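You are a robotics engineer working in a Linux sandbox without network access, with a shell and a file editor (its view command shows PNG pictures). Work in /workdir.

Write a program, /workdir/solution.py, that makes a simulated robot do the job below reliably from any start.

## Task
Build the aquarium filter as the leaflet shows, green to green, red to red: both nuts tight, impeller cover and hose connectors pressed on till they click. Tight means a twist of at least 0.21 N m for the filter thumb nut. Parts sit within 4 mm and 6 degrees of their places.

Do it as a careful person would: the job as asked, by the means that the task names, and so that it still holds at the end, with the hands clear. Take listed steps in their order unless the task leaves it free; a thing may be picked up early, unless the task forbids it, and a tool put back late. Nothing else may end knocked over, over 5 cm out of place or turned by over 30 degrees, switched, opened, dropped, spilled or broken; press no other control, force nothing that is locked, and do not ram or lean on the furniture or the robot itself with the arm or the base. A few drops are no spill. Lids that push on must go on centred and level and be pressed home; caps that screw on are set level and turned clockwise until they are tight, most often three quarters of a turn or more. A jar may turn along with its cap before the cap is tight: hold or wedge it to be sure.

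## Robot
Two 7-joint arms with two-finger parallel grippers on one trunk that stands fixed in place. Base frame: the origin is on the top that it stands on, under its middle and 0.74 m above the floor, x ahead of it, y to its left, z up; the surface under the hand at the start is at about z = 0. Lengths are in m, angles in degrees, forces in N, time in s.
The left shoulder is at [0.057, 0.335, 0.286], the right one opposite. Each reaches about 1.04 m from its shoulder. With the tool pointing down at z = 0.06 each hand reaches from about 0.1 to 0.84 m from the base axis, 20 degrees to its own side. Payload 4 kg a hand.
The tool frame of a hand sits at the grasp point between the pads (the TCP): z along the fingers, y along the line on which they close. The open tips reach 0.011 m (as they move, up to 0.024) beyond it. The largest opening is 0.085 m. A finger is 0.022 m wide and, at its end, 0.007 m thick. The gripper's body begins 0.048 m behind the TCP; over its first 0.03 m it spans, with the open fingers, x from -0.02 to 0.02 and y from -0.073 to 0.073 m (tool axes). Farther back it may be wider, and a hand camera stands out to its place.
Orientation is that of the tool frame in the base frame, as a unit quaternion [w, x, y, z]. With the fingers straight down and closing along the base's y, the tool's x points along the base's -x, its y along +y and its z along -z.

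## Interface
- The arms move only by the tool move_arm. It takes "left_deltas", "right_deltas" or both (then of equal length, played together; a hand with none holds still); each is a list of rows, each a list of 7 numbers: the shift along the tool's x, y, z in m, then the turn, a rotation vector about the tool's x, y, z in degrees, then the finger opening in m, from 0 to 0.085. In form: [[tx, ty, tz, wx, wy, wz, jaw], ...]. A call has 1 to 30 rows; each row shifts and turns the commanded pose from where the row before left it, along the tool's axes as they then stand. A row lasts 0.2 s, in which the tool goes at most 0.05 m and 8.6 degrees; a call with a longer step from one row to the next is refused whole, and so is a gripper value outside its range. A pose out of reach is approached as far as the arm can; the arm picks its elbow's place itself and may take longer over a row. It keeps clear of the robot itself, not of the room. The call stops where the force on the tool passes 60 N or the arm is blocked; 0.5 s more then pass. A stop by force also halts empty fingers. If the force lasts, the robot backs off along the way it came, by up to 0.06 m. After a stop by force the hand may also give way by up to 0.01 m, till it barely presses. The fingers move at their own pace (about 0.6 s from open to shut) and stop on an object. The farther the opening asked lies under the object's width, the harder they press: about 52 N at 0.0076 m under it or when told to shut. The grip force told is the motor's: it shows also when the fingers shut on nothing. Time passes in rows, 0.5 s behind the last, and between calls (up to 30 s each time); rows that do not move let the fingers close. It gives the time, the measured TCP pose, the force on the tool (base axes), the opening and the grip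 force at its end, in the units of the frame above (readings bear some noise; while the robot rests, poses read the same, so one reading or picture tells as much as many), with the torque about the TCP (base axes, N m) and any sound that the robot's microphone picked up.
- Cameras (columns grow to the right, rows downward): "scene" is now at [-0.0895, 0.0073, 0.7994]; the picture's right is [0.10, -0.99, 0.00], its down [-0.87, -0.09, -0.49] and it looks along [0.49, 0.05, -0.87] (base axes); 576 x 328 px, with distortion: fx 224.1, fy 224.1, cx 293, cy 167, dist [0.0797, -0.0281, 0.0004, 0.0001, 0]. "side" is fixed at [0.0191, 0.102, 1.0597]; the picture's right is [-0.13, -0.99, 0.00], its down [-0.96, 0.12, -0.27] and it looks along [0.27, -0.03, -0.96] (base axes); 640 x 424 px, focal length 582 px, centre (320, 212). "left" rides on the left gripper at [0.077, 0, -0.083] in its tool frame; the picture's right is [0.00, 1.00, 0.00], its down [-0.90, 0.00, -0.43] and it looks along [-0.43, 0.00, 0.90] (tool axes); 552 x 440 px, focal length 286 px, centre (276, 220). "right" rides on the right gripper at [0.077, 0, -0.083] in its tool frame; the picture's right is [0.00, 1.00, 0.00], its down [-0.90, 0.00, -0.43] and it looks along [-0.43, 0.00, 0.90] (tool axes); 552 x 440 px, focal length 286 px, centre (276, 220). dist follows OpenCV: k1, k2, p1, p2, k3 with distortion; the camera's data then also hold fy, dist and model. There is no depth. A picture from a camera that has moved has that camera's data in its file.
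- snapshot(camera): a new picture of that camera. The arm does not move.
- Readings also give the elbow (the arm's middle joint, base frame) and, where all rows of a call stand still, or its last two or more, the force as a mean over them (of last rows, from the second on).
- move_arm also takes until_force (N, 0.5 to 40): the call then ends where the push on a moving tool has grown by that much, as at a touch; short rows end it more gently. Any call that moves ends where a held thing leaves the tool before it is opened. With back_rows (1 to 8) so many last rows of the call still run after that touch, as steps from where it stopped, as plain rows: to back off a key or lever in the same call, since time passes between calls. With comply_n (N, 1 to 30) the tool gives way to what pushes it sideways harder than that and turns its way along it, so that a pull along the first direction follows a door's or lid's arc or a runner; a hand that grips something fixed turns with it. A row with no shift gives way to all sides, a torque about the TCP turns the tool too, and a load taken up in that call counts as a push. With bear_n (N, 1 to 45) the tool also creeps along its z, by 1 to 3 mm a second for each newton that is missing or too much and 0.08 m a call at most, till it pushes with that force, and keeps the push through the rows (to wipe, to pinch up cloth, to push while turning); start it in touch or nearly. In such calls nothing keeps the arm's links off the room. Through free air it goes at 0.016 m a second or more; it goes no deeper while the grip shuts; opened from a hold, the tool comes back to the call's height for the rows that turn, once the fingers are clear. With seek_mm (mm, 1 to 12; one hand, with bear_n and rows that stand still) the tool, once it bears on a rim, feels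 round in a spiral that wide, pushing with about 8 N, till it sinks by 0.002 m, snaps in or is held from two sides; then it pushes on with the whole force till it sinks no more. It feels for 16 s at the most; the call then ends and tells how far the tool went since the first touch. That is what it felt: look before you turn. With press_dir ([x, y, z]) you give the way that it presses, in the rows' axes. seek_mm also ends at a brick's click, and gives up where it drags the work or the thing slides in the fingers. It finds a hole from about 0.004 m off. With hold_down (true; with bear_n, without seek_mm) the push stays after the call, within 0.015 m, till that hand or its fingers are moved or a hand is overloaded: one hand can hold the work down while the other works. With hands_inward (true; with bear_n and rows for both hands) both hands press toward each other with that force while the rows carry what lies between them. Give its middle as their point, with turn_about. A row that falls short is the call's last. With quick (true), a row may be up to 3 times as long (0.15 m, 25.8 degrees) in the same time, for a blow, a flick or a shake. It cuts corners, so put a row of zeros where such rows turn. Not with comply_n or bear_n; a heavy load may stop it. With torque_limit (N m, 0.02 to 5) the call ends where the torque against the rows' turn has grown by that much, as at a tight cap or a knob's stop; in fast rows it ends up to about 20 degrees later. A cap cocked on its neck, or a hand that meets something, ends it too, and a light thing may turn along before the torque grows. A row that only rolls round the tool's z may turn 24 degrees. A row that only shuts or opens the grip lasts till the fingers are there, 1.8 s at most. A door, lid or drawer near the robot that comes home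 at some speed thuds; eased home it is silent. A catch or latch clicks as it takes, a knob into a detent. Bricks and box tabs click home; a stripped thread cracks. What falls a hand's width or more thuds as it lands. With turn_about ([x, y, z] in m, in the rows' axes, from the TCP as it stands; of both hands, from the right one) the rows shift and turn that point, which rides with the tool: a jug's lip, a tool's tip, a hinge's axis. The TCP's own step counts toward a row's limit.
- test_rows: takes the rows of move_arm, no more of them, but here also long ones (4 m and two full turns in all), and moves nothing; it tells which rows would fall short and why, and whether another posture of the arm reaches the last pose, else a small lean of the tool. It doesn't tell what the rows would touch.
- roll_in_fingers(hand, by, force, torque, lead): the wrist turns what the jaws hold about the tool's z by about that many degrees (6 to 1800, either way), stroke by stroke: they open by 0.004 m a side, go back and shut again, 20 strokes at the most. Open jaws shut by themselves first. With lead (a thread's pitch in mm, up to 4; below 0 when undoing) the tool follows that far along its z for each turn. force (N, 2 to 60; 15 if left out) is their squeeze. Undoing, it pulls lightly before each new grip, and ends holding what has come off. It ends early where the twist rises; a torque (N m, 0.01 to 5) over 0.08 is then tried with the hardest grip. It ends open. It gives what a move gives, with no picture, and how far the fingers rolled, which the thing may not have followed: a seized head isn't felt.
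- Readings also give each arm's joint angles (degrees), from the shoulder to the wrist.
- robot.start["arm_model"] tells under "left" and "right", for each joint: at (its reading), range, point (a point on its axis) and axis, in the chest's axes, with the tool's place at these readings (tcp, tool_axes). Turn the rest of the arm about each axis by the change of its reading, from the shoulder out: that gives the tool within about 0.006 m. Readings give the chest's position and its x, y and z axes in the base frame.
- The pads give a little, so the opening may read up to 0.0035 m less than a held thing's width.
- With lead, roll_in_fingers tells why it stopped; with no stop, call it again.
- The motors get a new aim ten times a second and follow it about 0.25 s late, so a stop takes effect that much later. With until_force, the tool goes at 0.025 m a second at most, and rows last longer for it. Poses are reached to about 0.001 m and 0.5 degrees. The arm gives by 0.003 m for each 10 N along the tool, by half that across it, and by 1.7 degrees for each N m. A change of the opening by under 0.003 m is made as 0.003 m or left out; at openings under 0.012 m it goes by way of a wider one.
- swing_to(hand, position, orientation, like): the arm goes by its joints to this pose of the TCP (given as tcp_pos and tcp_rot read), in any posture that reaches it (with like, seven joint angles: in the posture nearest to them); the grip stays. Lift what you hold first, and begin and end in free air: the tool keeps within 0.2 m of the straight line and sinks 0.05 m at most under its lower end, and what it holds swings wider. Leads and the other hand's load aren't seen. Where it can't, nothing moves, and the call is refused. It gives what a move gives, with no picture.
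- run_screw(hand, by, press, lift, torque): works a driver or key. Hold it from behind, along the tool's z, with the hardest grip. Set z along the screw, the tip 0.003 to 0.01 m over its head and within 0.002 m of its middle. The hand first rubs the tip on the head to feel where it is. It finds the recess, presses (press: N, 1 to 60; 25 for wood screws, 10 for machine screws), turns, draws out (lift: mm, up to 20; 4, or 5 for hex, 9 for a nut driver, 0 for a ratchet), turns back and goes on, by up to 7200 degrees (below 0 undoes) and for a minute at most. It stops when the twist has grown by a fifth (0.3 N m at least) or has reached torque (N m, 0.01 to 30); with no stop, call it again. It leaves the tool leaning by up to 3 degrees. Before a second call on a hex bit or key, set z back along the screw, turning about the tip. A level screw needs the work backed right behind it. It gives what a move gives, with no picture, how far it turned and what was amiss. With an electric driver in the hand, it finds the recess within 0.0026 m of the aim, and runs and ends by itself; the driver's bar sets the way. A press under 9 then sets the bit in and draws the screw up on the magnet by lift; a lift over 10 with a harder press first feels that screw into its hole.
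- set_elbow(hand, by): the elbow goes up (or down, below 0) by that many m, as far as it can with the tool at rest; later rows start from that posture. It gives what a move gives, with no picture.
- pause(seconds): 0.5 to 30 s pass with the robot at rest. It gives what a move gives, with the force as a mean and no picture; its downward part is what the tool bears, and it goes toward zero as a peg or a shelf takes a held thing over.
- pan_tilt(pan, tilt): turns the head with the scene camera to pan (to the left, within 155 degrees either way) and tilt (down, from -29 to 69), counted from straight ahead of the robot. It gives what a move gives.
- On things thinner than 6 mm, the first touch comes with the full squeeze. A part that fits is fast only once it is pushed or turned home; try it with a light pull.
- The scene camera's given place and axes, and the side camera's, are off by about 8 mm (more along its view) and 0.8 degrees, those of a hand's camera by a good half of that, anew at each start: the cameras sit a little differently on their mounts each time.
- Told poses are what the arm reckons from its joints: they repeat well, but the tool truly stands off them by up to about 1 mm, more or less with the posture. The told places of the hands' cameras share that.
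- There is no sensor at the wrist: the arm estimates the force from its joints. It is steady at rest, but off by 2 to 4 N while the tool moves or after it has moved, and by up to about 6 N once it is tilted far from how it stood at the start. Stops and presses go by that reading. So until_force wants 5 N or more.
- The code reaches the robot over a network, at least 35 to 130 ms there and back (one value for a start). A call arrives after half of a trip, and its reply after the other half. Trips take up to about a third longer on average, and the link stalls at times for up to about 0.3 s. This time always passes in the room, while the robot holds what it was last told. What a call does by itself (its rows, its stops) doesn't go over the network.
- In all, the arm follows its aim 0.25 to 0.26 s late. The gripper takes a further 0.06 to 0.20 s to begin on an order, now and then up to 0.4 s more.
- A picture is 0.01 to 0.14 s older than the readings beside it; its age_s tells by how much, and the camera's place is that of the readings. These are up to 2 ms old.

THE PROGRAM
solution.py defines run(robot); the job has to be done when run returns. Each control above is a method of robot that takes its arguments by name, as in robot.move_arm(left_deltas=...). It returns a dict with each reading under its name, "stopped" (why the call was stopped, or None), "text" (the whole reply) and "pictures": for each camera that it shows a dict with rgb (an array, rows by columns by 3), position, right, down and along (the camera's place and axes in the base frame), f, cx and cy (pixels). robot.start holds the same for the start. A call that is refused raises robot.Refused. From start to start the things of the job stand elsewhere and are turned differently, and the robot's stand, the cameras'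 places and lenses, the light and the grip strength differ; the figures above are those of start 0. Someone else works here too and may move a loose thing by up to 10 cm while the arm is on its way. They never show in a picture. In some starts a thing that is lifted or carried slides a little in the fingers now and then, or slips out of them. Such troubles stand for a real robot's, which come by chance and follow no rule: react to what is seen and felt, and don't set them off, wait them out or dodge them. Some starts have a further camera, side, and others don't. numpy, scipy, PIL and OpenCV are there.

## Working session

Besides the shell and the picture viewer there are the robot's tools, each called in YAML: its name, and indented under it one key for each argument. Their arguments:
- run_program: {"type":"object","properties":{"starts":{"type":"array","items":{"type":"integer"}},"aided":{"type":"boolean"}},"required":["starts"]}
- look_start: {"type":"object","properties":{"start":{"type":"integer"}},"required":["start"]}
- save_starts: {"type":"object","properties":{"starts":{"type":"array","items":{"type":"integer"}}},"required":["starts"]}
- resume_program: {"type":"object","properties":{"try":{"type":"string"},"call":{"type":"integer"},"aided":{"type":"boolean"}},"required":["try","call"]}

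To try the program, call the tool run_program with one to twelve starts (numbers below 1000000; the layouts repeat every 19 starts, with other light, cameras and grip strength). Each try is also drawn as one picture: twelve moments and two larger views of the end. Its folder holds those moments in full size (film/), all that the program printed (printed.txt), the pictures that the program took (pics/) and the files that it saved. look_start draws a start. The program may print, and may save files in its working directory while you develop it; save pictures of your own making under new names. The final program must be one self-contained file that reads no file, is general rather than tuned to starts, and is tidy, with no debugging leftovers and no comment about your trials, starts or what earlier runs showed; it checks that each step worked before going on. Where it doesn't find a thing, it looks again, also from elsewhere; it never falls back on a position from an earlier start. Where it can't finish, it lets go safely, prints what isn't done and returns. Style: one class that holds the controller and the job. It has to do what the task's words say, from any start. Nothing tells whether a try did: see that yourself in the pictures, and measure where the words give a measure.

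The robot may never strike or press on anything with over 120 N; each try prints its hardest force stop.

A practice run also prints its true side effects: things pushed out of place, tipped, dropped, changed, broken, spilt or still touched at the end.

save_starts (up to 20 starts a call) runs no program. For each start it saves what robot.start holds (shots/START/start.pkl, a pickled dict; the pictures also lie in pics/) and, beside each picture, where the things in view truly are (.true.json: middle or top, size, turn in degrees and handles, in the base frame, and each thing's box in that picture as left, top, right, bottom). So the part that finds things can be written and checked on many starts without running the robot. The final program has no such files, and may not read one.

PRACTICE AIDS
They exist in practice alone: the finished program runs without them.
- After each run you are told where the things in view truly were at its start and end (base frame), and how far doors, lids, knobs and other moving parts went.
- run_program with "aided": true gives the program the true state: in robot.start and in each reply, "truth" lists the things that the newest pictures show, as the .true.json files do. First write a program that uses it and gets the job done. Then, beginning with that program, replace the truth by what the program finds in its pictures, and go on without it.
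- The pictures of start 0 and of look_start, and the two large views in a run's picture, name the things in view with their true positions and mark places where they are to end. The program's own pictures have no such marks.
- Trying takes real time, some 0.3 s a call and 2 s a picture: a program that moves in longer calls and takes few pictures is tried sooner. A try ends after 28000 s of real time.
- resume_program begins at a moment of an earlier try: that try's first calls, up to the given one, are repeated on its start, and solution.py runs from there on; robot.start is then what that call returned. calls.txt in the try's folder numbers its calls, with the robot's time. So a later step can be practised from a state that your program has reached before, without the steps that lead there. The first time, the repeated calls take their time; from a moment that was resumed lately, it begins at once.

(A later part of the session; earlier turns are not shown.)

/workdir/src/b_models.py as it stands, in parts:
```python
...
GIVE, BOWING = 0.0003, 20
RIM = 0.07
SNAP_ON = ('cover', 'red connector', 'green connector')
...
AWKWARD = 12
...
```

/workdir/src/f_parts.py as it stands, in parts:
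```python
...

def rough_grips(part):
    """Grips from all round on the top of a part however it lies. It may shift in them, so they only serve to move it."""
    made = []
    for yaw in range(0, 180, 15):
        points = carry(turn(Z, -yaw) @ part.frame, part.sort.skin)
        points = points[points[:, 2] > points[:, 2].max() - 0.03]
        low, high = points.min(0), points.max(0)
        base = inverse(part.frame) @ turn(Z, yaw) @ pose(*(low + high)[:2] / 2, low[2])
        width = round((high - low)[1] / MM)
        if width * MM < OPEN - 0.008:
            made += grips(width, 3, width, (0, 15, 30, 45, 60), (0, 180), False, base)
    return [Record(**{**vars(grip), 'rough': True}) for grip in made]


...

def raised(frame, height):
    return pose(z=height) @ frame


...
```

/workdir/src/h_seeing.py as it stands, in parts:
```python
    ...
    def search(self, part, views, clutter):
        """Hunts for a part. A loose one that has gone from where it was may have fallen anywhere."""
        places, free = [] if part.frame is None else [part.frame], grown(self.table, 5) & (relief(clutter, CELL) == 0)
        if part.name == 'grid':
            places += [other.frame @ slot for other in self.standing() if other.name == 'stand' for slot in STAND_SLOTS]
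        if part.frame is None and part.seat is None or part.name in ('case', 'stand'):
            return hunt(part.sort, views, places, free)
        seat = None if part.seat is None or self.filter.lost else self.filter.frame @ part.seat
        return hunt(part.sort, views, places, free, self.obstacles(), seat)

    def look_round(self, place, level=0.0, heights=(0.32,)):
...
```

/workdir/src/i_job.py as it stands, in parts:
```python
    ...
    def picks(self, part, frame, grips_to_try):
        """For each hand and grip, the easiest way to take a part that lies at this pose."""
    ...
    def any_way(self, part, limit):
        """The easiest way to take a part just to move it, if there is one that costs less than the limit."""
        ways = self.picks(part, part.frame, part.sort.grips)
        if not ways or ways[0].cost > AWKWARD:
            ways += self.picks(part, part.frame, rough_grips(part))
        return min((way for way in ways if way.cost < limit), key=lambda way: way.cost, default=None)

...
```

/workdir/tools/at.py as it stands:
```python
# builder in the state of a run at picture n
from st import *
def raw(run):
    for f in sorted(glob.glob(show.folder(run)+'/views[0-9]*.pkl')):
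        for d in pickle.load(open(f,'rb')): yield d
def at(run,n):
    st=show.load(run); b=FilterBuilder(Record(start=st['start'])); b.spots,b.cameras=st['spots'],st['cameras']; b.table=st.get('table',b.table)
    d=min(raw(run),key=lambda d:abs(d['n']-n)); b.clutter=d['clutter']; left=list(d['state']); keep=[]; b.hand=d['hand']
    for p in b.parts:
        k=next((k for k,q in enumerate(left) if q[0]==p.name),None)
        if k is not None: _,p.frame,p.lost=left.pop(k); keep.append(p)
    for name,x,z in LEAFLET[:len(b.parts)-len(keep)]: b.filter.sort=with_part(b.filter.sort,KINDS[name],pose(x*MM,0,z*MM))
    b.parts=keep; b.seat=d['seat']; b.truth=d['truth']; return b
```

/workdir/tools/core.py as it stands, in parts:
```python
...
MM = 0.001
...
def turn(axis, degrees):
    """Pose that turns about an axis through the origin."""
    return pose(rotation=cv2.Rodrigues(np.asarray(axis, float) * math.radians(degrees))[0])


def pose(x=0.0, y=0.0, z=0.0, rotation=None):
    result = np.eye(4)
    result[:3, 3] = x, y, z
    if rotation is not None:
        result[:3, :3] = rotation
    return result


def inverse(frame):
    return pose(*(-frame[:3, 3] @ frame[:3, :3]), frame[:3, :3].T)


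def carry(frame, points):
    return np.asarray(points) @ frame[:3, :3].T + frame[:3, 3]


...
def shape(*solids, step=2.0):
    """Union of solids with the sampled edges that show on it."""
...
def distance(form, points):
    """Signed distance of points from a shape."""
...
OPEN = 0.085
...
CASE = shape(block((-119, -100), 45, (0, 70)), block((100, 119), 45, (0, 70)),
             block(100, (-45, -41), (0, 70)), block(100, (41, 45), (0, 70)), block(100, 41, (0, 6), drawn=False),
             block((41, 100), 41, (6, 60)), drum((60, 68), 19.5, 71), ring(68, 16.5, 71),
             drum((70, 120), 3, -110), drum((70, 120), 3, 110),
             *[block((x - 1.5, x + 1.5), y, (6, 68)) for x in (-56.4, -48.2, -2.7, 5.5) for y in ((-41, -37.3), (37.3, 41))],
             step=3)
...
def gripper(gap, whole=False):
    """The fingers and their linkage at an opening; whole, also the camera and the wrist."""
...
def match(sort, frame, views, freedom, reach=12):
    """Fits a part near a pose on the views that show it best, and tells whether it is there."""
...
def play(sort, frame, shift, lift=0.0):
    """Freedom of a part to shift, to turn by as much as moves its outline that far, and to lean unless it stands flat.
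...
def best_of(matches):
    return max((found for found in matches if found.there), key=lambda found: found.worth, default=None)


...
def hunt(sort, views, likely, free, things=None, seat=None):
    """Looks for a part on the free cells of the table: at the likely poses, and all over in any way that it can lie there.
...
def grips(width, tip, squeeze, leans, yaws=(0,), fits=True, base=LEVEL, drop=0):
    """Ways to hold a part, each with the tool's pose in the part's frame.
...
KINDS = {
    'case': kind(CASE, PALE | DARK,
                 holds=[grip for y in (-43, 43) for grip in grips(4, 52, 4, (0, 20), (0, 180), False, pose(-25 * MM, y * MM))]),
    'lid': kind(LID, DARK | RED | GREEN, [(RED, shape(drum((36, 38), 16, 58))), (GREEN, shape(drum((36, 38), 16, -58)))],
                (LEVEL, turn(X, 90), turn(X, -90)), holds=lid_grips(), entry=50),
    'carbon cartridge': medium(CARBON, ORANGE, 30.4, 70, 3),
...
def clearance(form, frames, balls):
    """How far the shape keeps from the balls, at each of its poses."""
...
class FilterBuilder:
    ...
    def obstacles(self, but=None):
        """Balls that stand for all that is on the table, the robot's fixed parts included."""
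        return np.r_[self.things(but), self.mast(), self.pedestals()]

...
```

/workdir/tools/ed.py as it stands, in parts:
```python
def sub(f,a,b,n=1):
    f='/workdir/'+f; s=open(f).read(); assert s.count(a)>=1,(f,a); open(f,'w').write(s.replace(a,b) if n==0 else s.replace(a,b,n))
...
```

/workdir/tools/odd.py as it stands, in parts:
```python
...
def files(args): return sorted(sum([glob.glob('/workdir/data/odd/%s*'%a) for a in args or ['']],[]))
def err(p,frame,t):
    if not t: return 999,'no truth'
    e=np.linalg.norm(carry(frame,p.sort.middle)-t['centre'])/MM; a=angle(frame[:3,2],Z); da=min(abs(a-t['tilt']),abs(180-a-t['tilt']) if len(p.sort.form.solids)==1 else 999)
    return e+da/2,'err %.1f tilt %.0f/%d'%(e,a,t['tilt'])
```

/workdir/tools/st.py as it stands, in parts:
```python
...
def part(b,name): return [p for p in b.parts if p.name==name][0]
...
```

```bash
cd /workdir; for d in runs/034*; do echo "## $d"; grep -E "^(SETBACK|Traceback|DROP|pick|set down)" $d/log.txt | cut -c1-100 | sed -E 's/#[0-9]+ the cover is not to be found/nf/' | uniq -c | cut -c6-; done
```

```text
## runs/034_start171
 1 pick impeller right lean 0 fits cost 2.2 cpu 42
 1 DROP impeller #76 -> [320.0, 139.0, 172.0]
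 1 SETBACK #78 the held thing left the tool
 1 pick impeller right lean 0 fits cost 11.3 cpu 63
 1 pick cover left lean 0 fits cost 1.7 cpu 67
 1 DROP cover #162 -> [324.0, 146.0, 186.0]
 1 SETBACK #164 the held thing left the tool
 8 SETBACK nf
## runs/034_start172
 1 pick impeller left lean 0 fits cost 2.3 cpu 42
 1 DROP impeller #75 -> [285.0, 54.0, 150.0]
 1 SETBACK #77 the held thing left the tool
 1 pick impeller left lean 0 fits cost 14.6 cpu 65
 1 pick cover left lean 0 fits cost 1.2 cpu 69
 1 DROP cover #160 -> [304.0, 59.0, 154.0]
 1 SETBACK #162 the held thing left the tool
 8 SETBACK nf
## runs/034_start176
 1 pick impeller right lean 0 fits cost 2.4 cpu 43
 1 DROP impeller #76 -> [194.0, -47.0, 169.0]
 1 SETBACK #78 the held thing left the tool
 1 pick impeller left lean 0 fits cost 6.3 cpu 65
 1 pick cover left lean 0 fits cost 1.2 cpu 69
 1 DROP cover #162 -> [182.0, 23.0, 184.0]
 1 SETBACK #164 the held thing left the tool
 8 SETBACK nf
## runs/034_start178
 1 pick impeller right lean 0 fits cost 2.2 cpu 41
 1 SETBACK #74 stopped in row 4 (right hand): the held thing left the tool; the commanded pose is now t
 1 pick impeller left lean 35 w28 cost 6.1 cpu 61
 1 set down [520.0 340.0 0.0 yaw 110.7 tilt 0.0] 
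 1 pick impeller left lean 0 fits cost 1.4 cpu 63
 1 SETBACK #149 stopped in row 21 (left hand): the held thing left the tool; the commanded pose is now 
 1 pick lid left lean 15 w43 cost 1.3 cpu 119
 1 set down [579.6 340.0 0.9 yaw 102.0 tilt 0.8] anywhere
 1 pick impeller left lean 15 rough cost 1.8 cpu 137
 1 set down [437.1 -180.4 7.2 yaw -152.9 tilt 75.8] anywhere
 1 pick impeller right lean 55 w28 cost 2.8 cpu 153
 1 set down [520.0 -380.0 0.0 yaw 96.9 tilt 0.0] 
 1 pick impeller right lean 0 fits cost 1.5 cpu 155
 1 pick cover left lean 0 fits cost 1.8 cpu 158
 1 DROP cover #345 -> [272.0, -47.0, 140.0]
 1 SETBACK #347 the held thing left the tool
 6 SETBACK nf
 1 SETBACK #913 the right hand cannot look round
 1 SETBACK #961 the right hand cannot look round
## runs/034_start190
 1 pick impeller right lean 0 fits cost 2.2 cpu 42
 1 DROP impeller #76 -> [313.0, 70.0, 150.0]
 1 SETBACK #78 the held thing left the tool
 1 pick impeller right lean 0 fits cost 3.1 cpu 64
 1 SETBACK #128 stopped in row 4 (right hand): the held thing left the tool; the commanded pose is now 
 1 pick impeller left lean 0 fits cost 4.9 cpu 87
 1 pick cover left lean 0 fits cost 1.2 cpu 90
 1 DROP cover #213 -> [304.0, 58.0, 142.0]
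 1 SETBACK #215 the held thing left the tool
 6 SETBACK nf
 1 SETBACK #790 the right hand cannot look round
 1 SETBACK nf
## runs/034_start199
 1 pick impeller left lean 0 fits cost 2.9 cpu 42
 1 DROP impeller #75 -> [300.0, -127.0, 147.0]
 1 SETBACK #77 the held thing left the tool
 1 pick DRAW impeller [18. 15. 20.] tilt 77 #111 cpu 170
 1 pick DRAW impeller [18. 15. 20.] tilt 77 #139 cpu 282
 1 pick DRAW impeller [18. 15. 20.] tilt 78 #167 cpu 390
 1 pick DRAW impeller [18. 15. 18.] tilt 77 #195 cpu 503
 1 pick DRAW impeller [18. 15. 19.] tilt 76 #224 cpu 611
 1 pick DRAW impeller [14. 16. 18.] tilt 77 #252 cpu 715
 1 SETBACK #257 the hand fell short
 1 pick DRAW impeller [14. 15. 18.] tilt 76 #293 cpu 826
 1 pick DRAW impeller [14. 15. 18.] tilt 77 #321 cpu 944
 1 pick DRAW impeller [14. 15. 18.] tilt 76 #350 cpu 1064
 1 pick DRAW impeller [14. 15. 18.] tilt 76 #378 cpu 1184
 1 pick DRAW impeller [14. 15. 18.] tilt 77 #406 cpu 1305
 1 pick DRAW impeller [14. 14. 18.] tilt 76 #428 cpu 1427
 1 pick DRAW impeller [14. 13. 18.] tilt 76 #448 cpu 1552
 1 SETBACK #455 the impeller cannot be taken so that it goes in
 1 pick DRAW impeller [10. 12. 18.] tilt 76 #520 cpu 1701
 1 pick DRAW impeller [10. 12. 18.] tilt 76 #540 cpu 1835
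 1 pick DRAW impeller [ 9. 11. 18.] tilt 76 #560 cpu 1969
 1 pick DRAW impeller [ 5.  9. 18.] tilt 77 #592 cpu 2099
 1 pick DRAW impeller [ 5.  9. 18.] tilt 76 #620 cpu 2219
 1 pick DRAW impeller [ 4.  7. 18.] tilt 76 #640 cpu 2336
 1 pick DRAW impeller [ 0.  7. 18.] tilt 76 #666 cpu 2458
 1 SETBACK #673 the impeller cannot be taken so that it goes in
 1 pick DRAW impeller [-0.  7. 19.] tilt 76 #709 cpu 2594
 1 pick DRAW impeller [ -7. -15.  18.] tilt 77 #734 cpu 2731
 1 pick impeller right lean 75 w28 cost 10.3 cpu 2743
 1 set down [409.1 -380.0 7.3 yaw 57.8 tilt 76.0] 
 1 pick impeller right lean 55 w28 cost 2.2 cpu 2745
 1 set down [460.0 -410.0 0.0 yaw -99.0 tilt 0.0] 
 1 pick impeller right lean 0 fits cost 1.5 cpu 2746
 1 SETBACK #831 stopped in row 11 (right hand): the held thing left the tool; the commanded pose is now
 1 pick impeller right lean 105 w14 cost 1.2 cpu 2767
 1 set down [520.0 -460.9 7.3 yaw -155.1 tilt 76.0] 
 1 pick impeller right lean 55 w28 cost 1.3 cpu 2769
 1 set down [460.0 -470.0 0.0 yaw 32.4 tilt 0.0] 
 1 pick impeller right lean 0 fits cost 1.5 cpu 2770
 1 pick cover right lean 35 w44 cost 1.4 cpu 2781
 1 set down [250.0 70.0 0.0 yaw -30.0 tilt 0.0] 
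 1 pick cover right lean 0 fits cost 1.2 cpu 2782
 1 DROP cover #1005 -> [297.0, -132.0, 140.0]
 1 SETBACK #1007 the held thing left the tool
 6 SETBACK nf
 1 SETBACK #1561 the right hand cannot look round
 1 SETBACK nf
```

```bash
cd /workdir; sed -n '/#111 cpu/,/#125 /p' runs/034_start199/log.txt | cut -c1-220 | head -14; sed -n '/#709 cpu/,/#720 /p' runs/034_start199/log.txt | cut -c1-220 | head -9; grep -B3 "SETBACK #257" runs/034_start199/log.txt | cut -c1-300; awk '/DROP cover/{p=1} p&&/snap/{printf "%s ", $1; n++} n>5{exit}' runs/034_start172/log.txt; echo; awk '/DROP cover/{p=1} p&&/snap/{printf "%s ", $1; n++} n>5{exit}' runs/034_start176/log.txt; cat tools/odd0.py; cat tools/odd1.py
```

```text
pick DRAW impeller [18. 15. 20.] tilt 77 #111 cpu 170
   #112 t332 move_arm l {'rows': 2, 'sum': [0.0, 0.0, -69.7, 0.0, 0.0, 0.0], 'jaw': 0.0} -> [349.2, -135.5, 200.2] F [0.4, -1.9, 3.4] M [0.29, 0.23, 0.05] gap 0.0 35N   
   #113 t338 swing_to l {'position': [0.33, -0.143, 0.2]} -> [330.0, -142.5, 199.6] F [0.8, -1.3, 2.7] M [0.15, 0.1, 0.0] gap 0.0 34N   
   #114 t344 move_arm l {'until_force': 12, 'rows': 4, 'sum': [0.0, -0.0, 123.7, 0.0, 0.0, -0.0], 'jaw': 0.0} -> [330.2, -143.1, 76.6] F [0.7, -0.2, 1.6] M [0.04, 0.2, 0.08] gap 0.0 35N   
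   #115 t348 move_arm l {'until_force': 5, 'rows': 21, 'sum': [0.0, 0.0, 21.0, 0.0, 0.0, 0.0], 'jaw': 0.0} -> [331.1, -143.6, 60.9] F [0.5, -1.9, 2.0] M [0.3, 0.05, 0.03] gap 0.0 35N STOP stopped in row 20 (left hand): t
   #116 t349 move_arm l {'rows': 1, 'sum': [0.0, 0.0, 2.0, 0.0, 0.0, 0.0], 'jaw': 0.0} -> [331.0, -143.1, 60.8] F [0.6, -2.5, 4.3] M [0.33, 0.07, -0.04] gap 0.0 34N   
   #117 t352 move_arm l {'until_force': 12, 'rows': 12, 'sum': [-27.7, 20.6, 0.0, 0.0, 0.0, 0.0], 'jaw': 0.0} -> [303.2, -121.3, 58.1] F [1.1, 0.2, 0.7] M [0.02, 0.19, 0.1] gap 0.0 35N   
   #118 t354 move_arm l {'rows': 3, 'sum': [0.0, 0.0, -80.0, 0.0, 0.0, 0.0], 'jaw': 0.0} -> [304.1, -121.2, 138.6] F [-0.6, -0.8, 1.4] M [0.15, -0.1, 0.02] gap 0.0 35N   
   #119 t355 move_arm l {'rows': 1, 'sum': [0.0, 0.0, 0.0, 0.0, 0.0, 0.0], 'jaw': 85.0} -> [303.7, -121.6, 138.4] F [-1.4, -0.4, 2.3] M [0.1, -0.21, 0.05] gap 84.8 0N   
   #120 t356 move_arm l {'rows': 2, 'sum': [0.0, 0.0, -61.1, 0.0, 0.0, 0.0], 'jaw': 85.0} -> [303.3, -121.2, 200.0] F [1.5, 0.2, 0.7] M [-0.01, 0.23, -0.1] gap 84.8 0N   
   #121 t358 swing_to l {'position': [0.302, -0.108, 0.2]} -> [301.7, -108.2, 199.9] F [0.3, 0.0, 1.4] M [-0.11, 0.13, -0.07] gap 84.8 0N   
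   #122 t361 move_arm l {'until_force': 12, 'rows': 3, 'sum': [0.0, -0.0, 70.2, 0.0, 0.0, -0.0], 'jaw': 85.0} -> [301.3, -108.1, 129.6] F [2.6, -0.2, 2.6] M [0.07, 0.43, 0.0] gap 84.8 0N   
   #123 t362 pause l {'seconds': 0.5} -> [301.4, -108.2, 130.1] F [2.5, -0.3, 2.6] M [0.08, 0.42, 0.0] gap 84.8 0N   
   #124 snap left
pick DRAW impeller [-0.  7. 19.] tilt 76 #709 cpu 2594
   #710 t2748 move_arm l {'rows': 3, 'sum': [0.0, 0.0, -71.5, 0.0, 0.0, 0.0], 'jaw': 85.0} -> [247.2, -83.9, 200.2] F [2.4, 0.1, 1.9] M [0.07, 0.5, 0.02] gap 84.8 0N   
   #711 t2749 move_arm l {'rows': 2, 'sum': [0.0, 0.0, -40.0, 0.0, 0.0, 0.0], 'jaw': 85.0} -> [246.8, -85.1, 240.5] F [0.2, -1.4, 2.4] M [0.34, 0.09, 0.02] gap 84.8 0N   
   #712 t2750 move_arm l {'rows': 2, 'sum': [0.0, 0.0, -40.0, 0.0, 0.0, 0.0], 'jaw': 85.0} -> [247.3, -85.0, 280.9] F [-0.7, -0.2, 2.6] M [0.09, -0.07, 0.08] gap 84.8 0N   
   #713 t2751 move_arm l {'rows': 2, 'sum': [0.0, 0.0, -40.0, 0.0, 0.0, 0.0], 'jaw': 85.0} -> [247.3, -84.5, 319.6] F [0.7, -0.9, 2.9] M [0.13, 0.15, -0.05] gap 84.8 0N   
   #714 t2760 swing_to l {'position': [0.15, 0.72, 0.42]} -> [149.9, 719.9, 419.8] F [2.9, -1.6, 0.1] M [0.27, 0.39, 0.01] gap 84.8 0N   
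   #715 t2766 swing_to r {'position': [0.321, -0.119, 0.2]} -> [320.7, -119.4, 200.2] F [0.0, -3.0, 0.8] M [0.65, -0.12, -0.05] gap 85.2 0N   
   #716 t2772 move_arm r {'until_force': 12, 'rows': 4, 'sum': [0.0, 0.0, 124.0, -0.0, 0.0, -0.0], 'jaw': 0.0} -> [320.5, -119.8, 75.5] F [1.1, -0.8, 1.5] M [0.14, 0.29, 0.09] gap 0.0 33N   
   #717 t2776 move_arm r {'until_force': 5, 'rows': 21, 'sum': [0.0, 0.0, 21.0, 0.0, 0.0, 0.0], 'jaw': 0.0} -> [320.9, -118.8, 60.8] F [0.1, -1.9, 0.7] M [0.29, 0.11, -0.17] gap 0.0 33N STOP stopped in row 19 (right hand
   #255 t929 swing_to l {'position': [0.326, -0.13, 0.2]} -> [326.7, -129.8, 199.8] F [0.2, 1.9, 0.9] M [-0.21, 0.01, 0.04] gap 84.8 0N   
   #256 t934 move_arm l {'until_force': 12, 'rows': 4, 'sum': [-0.0, -0.0, 124.8, 0.0, -0.0, -0.0], 'jaw': 0.0} -> [326.0, -129.7, 74.9] F [0.0, 0.7, 2.4] M [-0.07, 0.08, -0.02] gap 0.0 31N   
   #257 t939 move_arm l {'until_force': 5, 'rows': 21, 'sum': [0.0, 0.0, 21.0, 0.0, 0.0, 0.0], 'jaw': 0.0} -> [327.7, -131.5, 59.4] F [-0.7, 0.2, 7.5] M [0.05, -0.19, -0.07] gap 0.0 32N   
SETBACK #257 the hand fell short
#168 #171 #174 #177 #180 #183 
#170 #173 #176 #179 #182 #185 # builds the dataset of looks after drops: odd0.py RUNS -> /workdir/data/odd/<run>_<n>.pkl
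from lib import *
import re
_src=open('/workdir/dev/base.py').read(); exec(_src[_src.index('def fmt('):_src.index('class Spy')])
os.makedirs('/workdir/data/odd',exist_ok=True)
for run in sorted(sum([glob.glob('/workdir/runs/%s*'%a) for a in sys.argv[1:]],[])):
    st=pickle.load(open(run+'/state.pkl','rb')); D=sum([pickle.load(open(f,'rb')) for f in sorted(glob.glob(run+'/views[0-9]*.pkl'))],[])
    drops=[(m[1],int(m[2])) for m in re.finditer(r'^DROP (.*?) #(\d+)',open(run+'/log.txt').read(),re.M)]
    for name,n in drops:
        V=[d for d in D if d['n']>n and 'frame' in d]; 
        if not V or not V[0]['notes']: continue
        V=[d for d in V[:18] if len(d['notes'])==len(V[0]['notes']) and np.array_equal(d['notes'][0][1],V[0]['notes'][0][1])]
        known=[]
        for form,frame in V[0]['notes']:
            k=[k for k,s in KINDS.items() if s.form.corners.shape==form.corners.shape and np.abs(s.form.corners-form.corners).max()<1e-6]
            k.sort(key=lambda k:min([np.linalg.norm((f-frame)[:3,3]) for q,f,l in V[0]['state'] if q==k and f is not None and not(l and q!=name)]+[0.05 if k==name else 9]))
            known.append((k[0] if k else 'case',form,frame))
        still=[f for k,f,l in V[0]['state'] if k==name and not l]
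        known=[q for q in known if q[0]!=name]+[(name,KINDS[name].form,f) for f in still]
        if name in('grid','nut') and not still and sum(k==name for k,f,l in V[0]['state'])==2: known+=[(name,KINDS[name].form,[f for k,f,l in V[0]['state'] if k==name][1])]
        before=[t['centre'] for d in D if n-400<d['n']<n for t in d['truth'] or [] if TRUE.get(t['name'])==name]
        T=[t for d in V for t in d['truth'] if TRUE.get(t['name'])==name and not any(np.linalg.norm(carry(f,KINDS[name].middle)-t['centre'])<0.01 for f in still)]
        T.sort(key=lambda t:0.1*any(np.linalg.norm(np.subtract(c,t['centre']))<0.003 for c in before)+np.linalg.norm(np.mean([d['tool'][:2,3] for d in V],0)-t['centre'][:2]))
        pickle.dump(dict(name=name,views=[{k:x for k,x in d.items() if k not in('notes','truth','state','clutter','seat')} for d in V],known=known,truth=T[0] if T else None,seated=[k for k in KINDS if k not in [q[0] for q in V[0]['state']]],
            **{k:V[0].get(k,st.get(k)) for k in ('start','clutter','spots','cameras','seat')}),open('/workdir/data/odd/%s_%04d.pkl'%(run.split('/')[-1].replace('start',''),n),'wb'))
from odd import *
_b=core.best_of; ALL=[]
def spy(m): m=list(m); ALL[:]=m; return _b(m)
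core.best_of=spy
for f in files(sys.argv[1:]):
    b,p,V,t=case(f); t0=time.process_time(); r=hunt(p.sort,V,[],relief(b.clutter,CELL)==0,np.r_[b.things(),b.mast(),b.pedestals()],b.filter.frame@p.seat); t1=time.process_time()
    tell=lambda r:'%s s%.2f f%.2f h%.2f n%d w%.2f'%(err(p,r.frame,t)[1],r.score,r.fill,r.halo,r.count,r.worth)
    ok=r and err(p,r.frame,t)[0]<8; o=[m for m in ALL if (err(p,m.frame,t)[0]<8)!=bool(ok) and (m.there or not ok)]
    print(f[-16:-4],p.name[:6],len(V),'ok ' if ok else 'BAD' if r else 'NONE',r and tell(r),'|',o and tell(max(o,key=lambda m:m.worth)),'%.0fs'%(t1-t0),flush=True)
```

```bash
cd /workdir/tools; export OMP_NUM_THREADS=1; python3 odd0.py 034; cat odd.py; python3 odd1.py 034; python3 show.py 034_start172 3 0.9 168 171 174 177 180 183
```

```text
from lib import *
import time
_src=open('/workdir/dev/base.py').read(); exec(_src[_src.index('def fmt('):_src.index('class Spy')])
def case(f):
    d=pickle.load(open(f,'rb')); b=FilterBuilder(Record(start=d['start'])); b.clutter,b.spots,b.cameras=d['clutter'],d['spots'],d['cameras']; b.clutter=b.clutter[b.clutter[:,3]<0.01]
    if '028_' in f and d['truth']: b.clutter=b.clutter[np.linalg.norm(b.clutter[:,:2]-d['truth']['centre'][:2],axis=1)>0.09]
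    mk=lambda n,s,f,l:Record(name=n,sort=s,frame=f,lost=l,vague=False,seat=None,fast=False,rolled=0)
    col=functools.reduce(lambda a,k:a|KINDS[k].colours,d['seated'],PALE|DARK)
    b.parts=[mk(n,KINDS[n] if n!='case' or len(form.solids)==len(CASE.solids) else kind(form,col),fr,False) for n,form,fr in d['known']]; b.filter=b.parts[0]
    V=[Record(**v) for v in d['views']]
    for v in V: v.image=cv2.imdecode(v.image,1).astype(np.float32); b.overview(b.develop(v))
    for p in b.parts: wipe(V,p.sort,p.frame)
    p=mk(d['name'],KINDS[d['name']],V[0].tool,True); b.parts.append(p); p.seat=d.get('seat')
    if p.seat is None: p.seat=[pose(x*MM,0,z*MM) for n,x,z in LEAFLET if n==p.name][-1]
    return b,p,V,d['truth']
def files(args): return sorted(sum([glob.glob('/workdir/data/odd/%s*'%a) for a in args or ['']],[]))
def err(p,frame,t):
    if not t: return 999,'no truth'
    e=np.linalg.norm(carry(frame,p.sort.middle)-t['centre'])/MM; a=angle(frame[:3,2],Z); da=min(abs(a-t['tilt']),abs(180-a-t['tilt']) if len(p.sort.form.solids)==1 else 999)
    return e+da/2,'err %.1f tilt %.0f/%d'%(e,a,t['tilt'])
034_171_0076 impell 4 ok  err 1.3 tilt 0/0 s0.78 f0.93 h0.00 n326 w1.17 | err 13.6 tilt 172/0 s0.59 f0.92 h0.00 n220 w0.97 9s
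034_171_0162 cover 4 NONE None | [] 7s
034_172_0075 impell 4 ok  err 1.9 tilt 0/0 s0.67 f0.92 h0.00 n322 w1.06 | [] 10s
034_172_0160 cover 4 NONE None | [] 8s
034_176_0076 impell 4 ok  err 2.5 tilt 2/0 s0.80 f0.90 h0.00 n312 w1.18 | err 17.3 tilt 174/0 s0.62 f0.89 h0.00 n214 w0.98 10s
034_176_0162 cover 4 NONE None | [] 7s
034_178_0345 cover 4 NONE None | [] 7s
034_190_0076 impell 4 ok  err 1.6 tilt 0/0 s0.82 f0.93 h0.00 n323 w1.21 | err 3.3 tilt 20/0 s0.57 f0.93 h0.00 n316 w0.96 10s
034_190_0213 cover 4 NONE None | [] 7s
034_199_0075 impell 4 ok  err 2.3 tilt 76/76 s0.78 f0.82 h0.00 n231 w1.11 | [] 10s
034_199_1005 cover 4 NONE None | [] 7s
```

View /workdir/view/a.png

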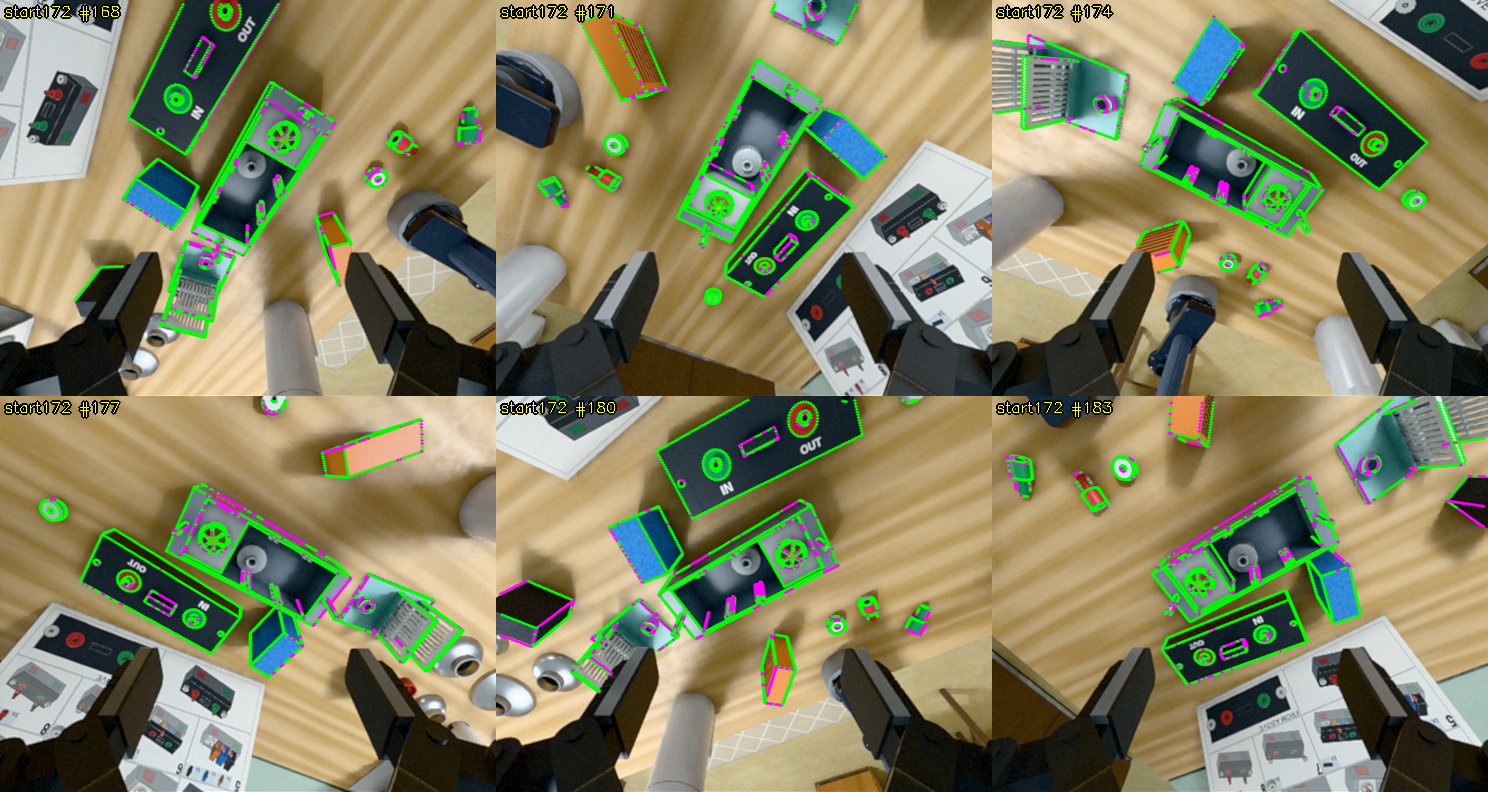

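```bash
cd /workdir/tools; export OMP_NUM_THREADS=1; cat > t.py <<'E'
from odd import *
def floor_fits(sort, case, views):
    starts = [case @ pose(x * MM, y * MM, 0.006) @ turn(Z, yaw) @ rest for x in range(-75, 20, 15) for y in (-12, 0, 12)
              for rest in sort.rests for yaw in range(0, 360, 45 if abs(rest[2, 2]) < 0.9 else 360)]
    return [match(sort, start, views, play(sort, start, 0.005), 10) for start in starts]
for f in files(sys.argv[1:]):
    b,p,V,t=case(f); s=KINDS['cover']; t0=time.process_time(); F=sorted(floor_fits(s,b.filter.frame,V),key=lambda r:-r.worth); q=Record(sort=s)
    print(f[-16:-4],p.name,'%.0fs'%(time.process_time()-t0),*['[%s s%.2f f%.2f n%d %d]'%(err(q,r.frame,t)[1],r.score,r.fill,r.count,r.there) for r in (F[0],next(r for r in F if err(q,r.frame,t)[0]>8))],flush=True)
E
(python3 t.py 034_171 034_172 034_178 > /tmp/o1 &) ; cat > incase.py <<'E'
from at import *
case=np.pad(KINDS['case'].skin,((0,0),(0,1)))
def rough(part,depth):
    made = []
    for yaw in range(0, 180, 15):
        points = carry(turn(Z, -yaw) @ part.frame, part.sort.skin)
        points = points[points[:, 2] > points[:, 2].max() - depth]
        low, high = points.min(0), points.max(0)
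        base = inverse(part.frame) @ turn(Z, yaw) @ pose(*(low + high)[:2] / 2, low[2])
        width = round((high - low)[1] / MM)
        made += grips(width, 3, width, (0,), (0, 180), False, base)
    return made
def ok(p,depth):
    return any(clearance(gripper(min(OPEN,g.width+.008),True),[p.frame@g.frame],case).min()>0.0007 for g in rough(p,depth))
rng=np.random.default_rng(1); walls=shape(*CASE.solids[:4],CASE.solids[5])
for name,ks in (('impeller',(0,1,2)),('cover',(0,1,2,3))):
  for k in ks:
    s=KINDS[name]; R=[]
    while len(R)<50:
        f=pose(rng.uniform(-.1,.041),rng.uniform(-.041,.041),0.006)@turn(Z,rng.uniform(0,360))@s.rests[k]
        if distance(walls,carry(f,s.skin)).min()<0: continue
        p=Record(sort=s,frame=f); R.append([ok(p,d) for d in (0.03,0.018,0.014,0.011)])
    print(name,k,np.mean(R,0))
E
python3 -u incase.py; python3 t.py 034_176 034_190_02 034_199; sleep 20; cat /tmp/o1
```

```text
impeller 0 [0.36 0.8  0.8  0.86]
impeller 1 [0.18 0.5  0.62 0.68]
impeller 2 [0.2  0.96 0.96 0.96]
cover 0 [0.38 0.52 0.52 0.94]
cover 1 [0.46 0.9  0.92 0.92]
cover 2 [0.28 0.8  0.9  0.96]
cover 3 [0.3  0.46 0.76 0.76]
034_176_0076 impeller 19s [err 18.6 tilt 89/0 s0.42 f0.82 n158 0] [err 18.6 tilt 89/0 s0.42 f0.82 n158 0]
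034_176_0162 cover 19s [err 0.8 tilt 1/0 s0.78 f1.00 n214 1] [err 3.6 tilt 138/0 s0.51 f1.00 n290 1]
034_190_0213 cover 18s [err 0.8 tilt 0/0 s0.87 f0.96 n209 1] [err 2.5 tilt 137/0 s0.49 f0.95 n265 1]
034_199_0075 impeller 17s [err 22.6 tilt 88/76 s0.36 f0.96 n251 0] [err 22.6 tilt 88/76 s0.36 f0.96 n251 0]
034_199_1005 cover 18s [err 1.4 tilt 1/0 s0.84 f1.00 n212 1] [err 4.7 tilt 138/0 s0.53 f1.00 n283 1]
034_171_0076 impeller 19s [err 92.7 tilt 91/0 s0.30 f1.00 n217 0] [err 92.7 tilt 91/0 s0.30 f1.00 n217 0]
034_171_0162 cover 19s [err 2.2 tilt 0/0 s0.69 f1.00 n192 1] [err 2.9 tilt 138/0 s0.50 f1.00 n225 1]
034_172_0075 impeller 18s [err 32.8 tilt 89/0 s0.32 f0.99 n160 0] [err 32.8 tilt 89/0 s0.32 f0.99 n160 0]
034_172_0160 cover 19s [err 1.7 tilt 0/0 s0.77 f1.00 n210 1] [err 5.2 tilt 138/0 s0.50 f1.00 n276 1]
034_178_0345 cover 19s [err 0.5 tilt 1/0 s0.70 f1.00 n200 1] [err 3.3 tilt 139/0 s0.48 f1.00 n251 1]
```

```bash
cd /workdir/tools; cat > e.py <<'E'
from ed import *
sub('src/f_parts.py', '''def rough_grips(part):
    """Grips from all round on the top of a part however it lies. It may shift in them, so they only serve to move it."""''',
'''def rough_grips(part, depth):
    """Grips from all round on so much of a part's top, however it lies. It may shift in them, so they only serve to move it."""''')
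sub('src/f_parts.py', "points[:, 2].max() - 0.03]", "points[:, 2].max() - depth]")
sub('src/i_job.py', '''            ways += self.picks(part, part.frame, rough_grips(part))
''', '''            ways += self.picks(part, part.frame, rough_grips(part, 0.03))
        if not ways and limit > AWKWARD:
            ways = self.picks(part, part.frame, rough_grips(part, 0.013))
''')
sub('src/f_parts.py', "def raised(frame", '''def on_floor(sort, case, views):
    """Looks on the floor of the case for a small part of the case's own colour, by its edges alone."""
    starts = [case @ pose(x * MM, y * MM, FLOOR) @ turn(Z, yaw) @ rest for x in range(-75, 20, 15) for y in (-12, 0, 12)
              for rest in sort.rests for yaw in range(0, 360, 45 if abs(rest[2, 2]) < 0.9 else 360)]
    fits = (match(sort, start, views, play(sort, start, 0.005), 10) for start in starts)
    return best_of(found for found in fits if found.score > 0.55 and found.count > 90)


def raised(frame''')
sub('src/b_models.py', "RIM = 0.07", "FLOOR, RIM = 0.006, 0.07")
sub('src/h_seeing.py', '''        return hunt(part.sort, views, places, free, self.obstacles(), seat)
''', '''        found = hunt(part.sort, views, places, free, self.obstacles(), seat)
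        if not found and part.name == 'cover' and seat is not None:
            return on_floor(part.sort, self.filter.frame, views)
        return found
''')
E
python3 e.py; cd ..; sed -n 109,113p runs/034_start199/calls.txt; grep -m2 "^stock" runs/034_start199/log.txt | cut -c1-120;  grep "^stock" runs/034_start199/log.txt | sed -n 3,12p | cut -c1-120; cat dev/exp7.py | head -20; cd tools; python3 show.py 034_start199 3 0.9 $(awk '/DROP imp/{p=1} p&&/snap/{n++; if(n==5||n==6||n==9) printf "%s ", substr($1,2)}' ../runs/034_start199/log.txt)
```

```text
109 299.2 s move_arm
110 300.3 s pause
111 300.4 s snapshot
112 332.0 s move_arm
113 338.2 s swing_to
stock 38s case [298.2 -121.0 0.0 yaw -79.7 tilt 0.0] ERR -0.8 -1.0 -0.0 tilt 0/0; lid [445.2 -154.7 0.0 yaw -89.0 tilt 0
stock 11s impeller [297.9 -129.5 15.0 yaw 27.7 tilt 75.9] ERR -0.2 0.2 2.3 tilt 76/76;
stock 9s impeller [297.4 -129.3 15.0 yaw 30.4 tilt 77.3] ERR -0.6 0.4 1.8 tilt 77/76;
stock 9s impeller [297.1 -129.2 15.0 yaw 21.9 tilt 77.3] ERR 0.3 0.2 1.8 tilt 77/76;
stock 9s impeller [296.6 -129.8 15.0 yaw 23.4 tilt 77.5] ERR -0.0 0.1 1.7 tilt 78/76;
stock 10s impeller [296.3 -130.3 13.5 yaw 22.1 tilt 76.8] ERR -0.3 -0.0 0.4 tilt 77/76;
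stock 8s impeller [295.8 -130.9 13.5 yaw 21.5 tilt 76.4] ERR 0.1 -0.7 0.6 tilt 76/76;
stock 8s impeller [296.0 -128.6 13.1 yaw 70.6 tilt 76.6] ERR -0.4 -0.8 0.1 tilt 77/76;
stock 1s
stock 8s impeller [295.8 -128.0 13.1 yaw 70.6 tilt 76.5] ERR 0.5 -0.2 0.2 tilt 76/76;
stock 9s impeller [295.5 -128.3 13.1 yaw 71.1 tilt 76.8] ERR 0.2 0.6 0.1 tilt 77/76;
stock 9s impeller [295.0 -128.8 13.1 yaw 70.0 tilt 76.3] ERR -0.4 -0.1 0.2 tilt 76/76;
for n in ('red connector', 'green connector'):
    KINDS[n].grips[0] = grips(15, 22.5, 10, [0])[0]
class Exp(Dev):
    def bear(self, force, shift=(0, 0), **options):
        jaw = self.jaw[self.hand]
        inward = turn(Z, heading(self.chains[self.hand].points[0] - self.aim[:3, 3]))[:3, 0]
        way = (0.27 * inward * (not options) - Z); way /= np.linalg.norm(way)
        rows = rows_between(self.aim, pose(*shift) @ self.aim, 1, jaw) + rows_between(LEVEL, LEVEL, 4, jaw)
        self.call('move_arm', **{self.hand + '_deltas': rows}, bear_n=force, press_dir=(way @ self.aim[:3, :3]).tolist(), **options)
        self.aims[self.hand] = self.tool()
    def press_home(self, seat):
        part = self.load.part
        self.lower(seat, 0, MM, 6); log('TILT tool y', heading(self.aim[:3, 1]))
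        for force in (10, 20, 25, 30, 35, 40, 45, 45):
            if not part.fast:
                self.bear(force)
                t = self.robot.snapshot(camera=self.hand)['truth']; log('TILT', [(q['centre'], q['tilt']) for q in t if TRUE.get(q['name']) == part.name])
        self.ease()
        self.expect(part.fast, f'the {part.name} does not click')
def run(robot):
```

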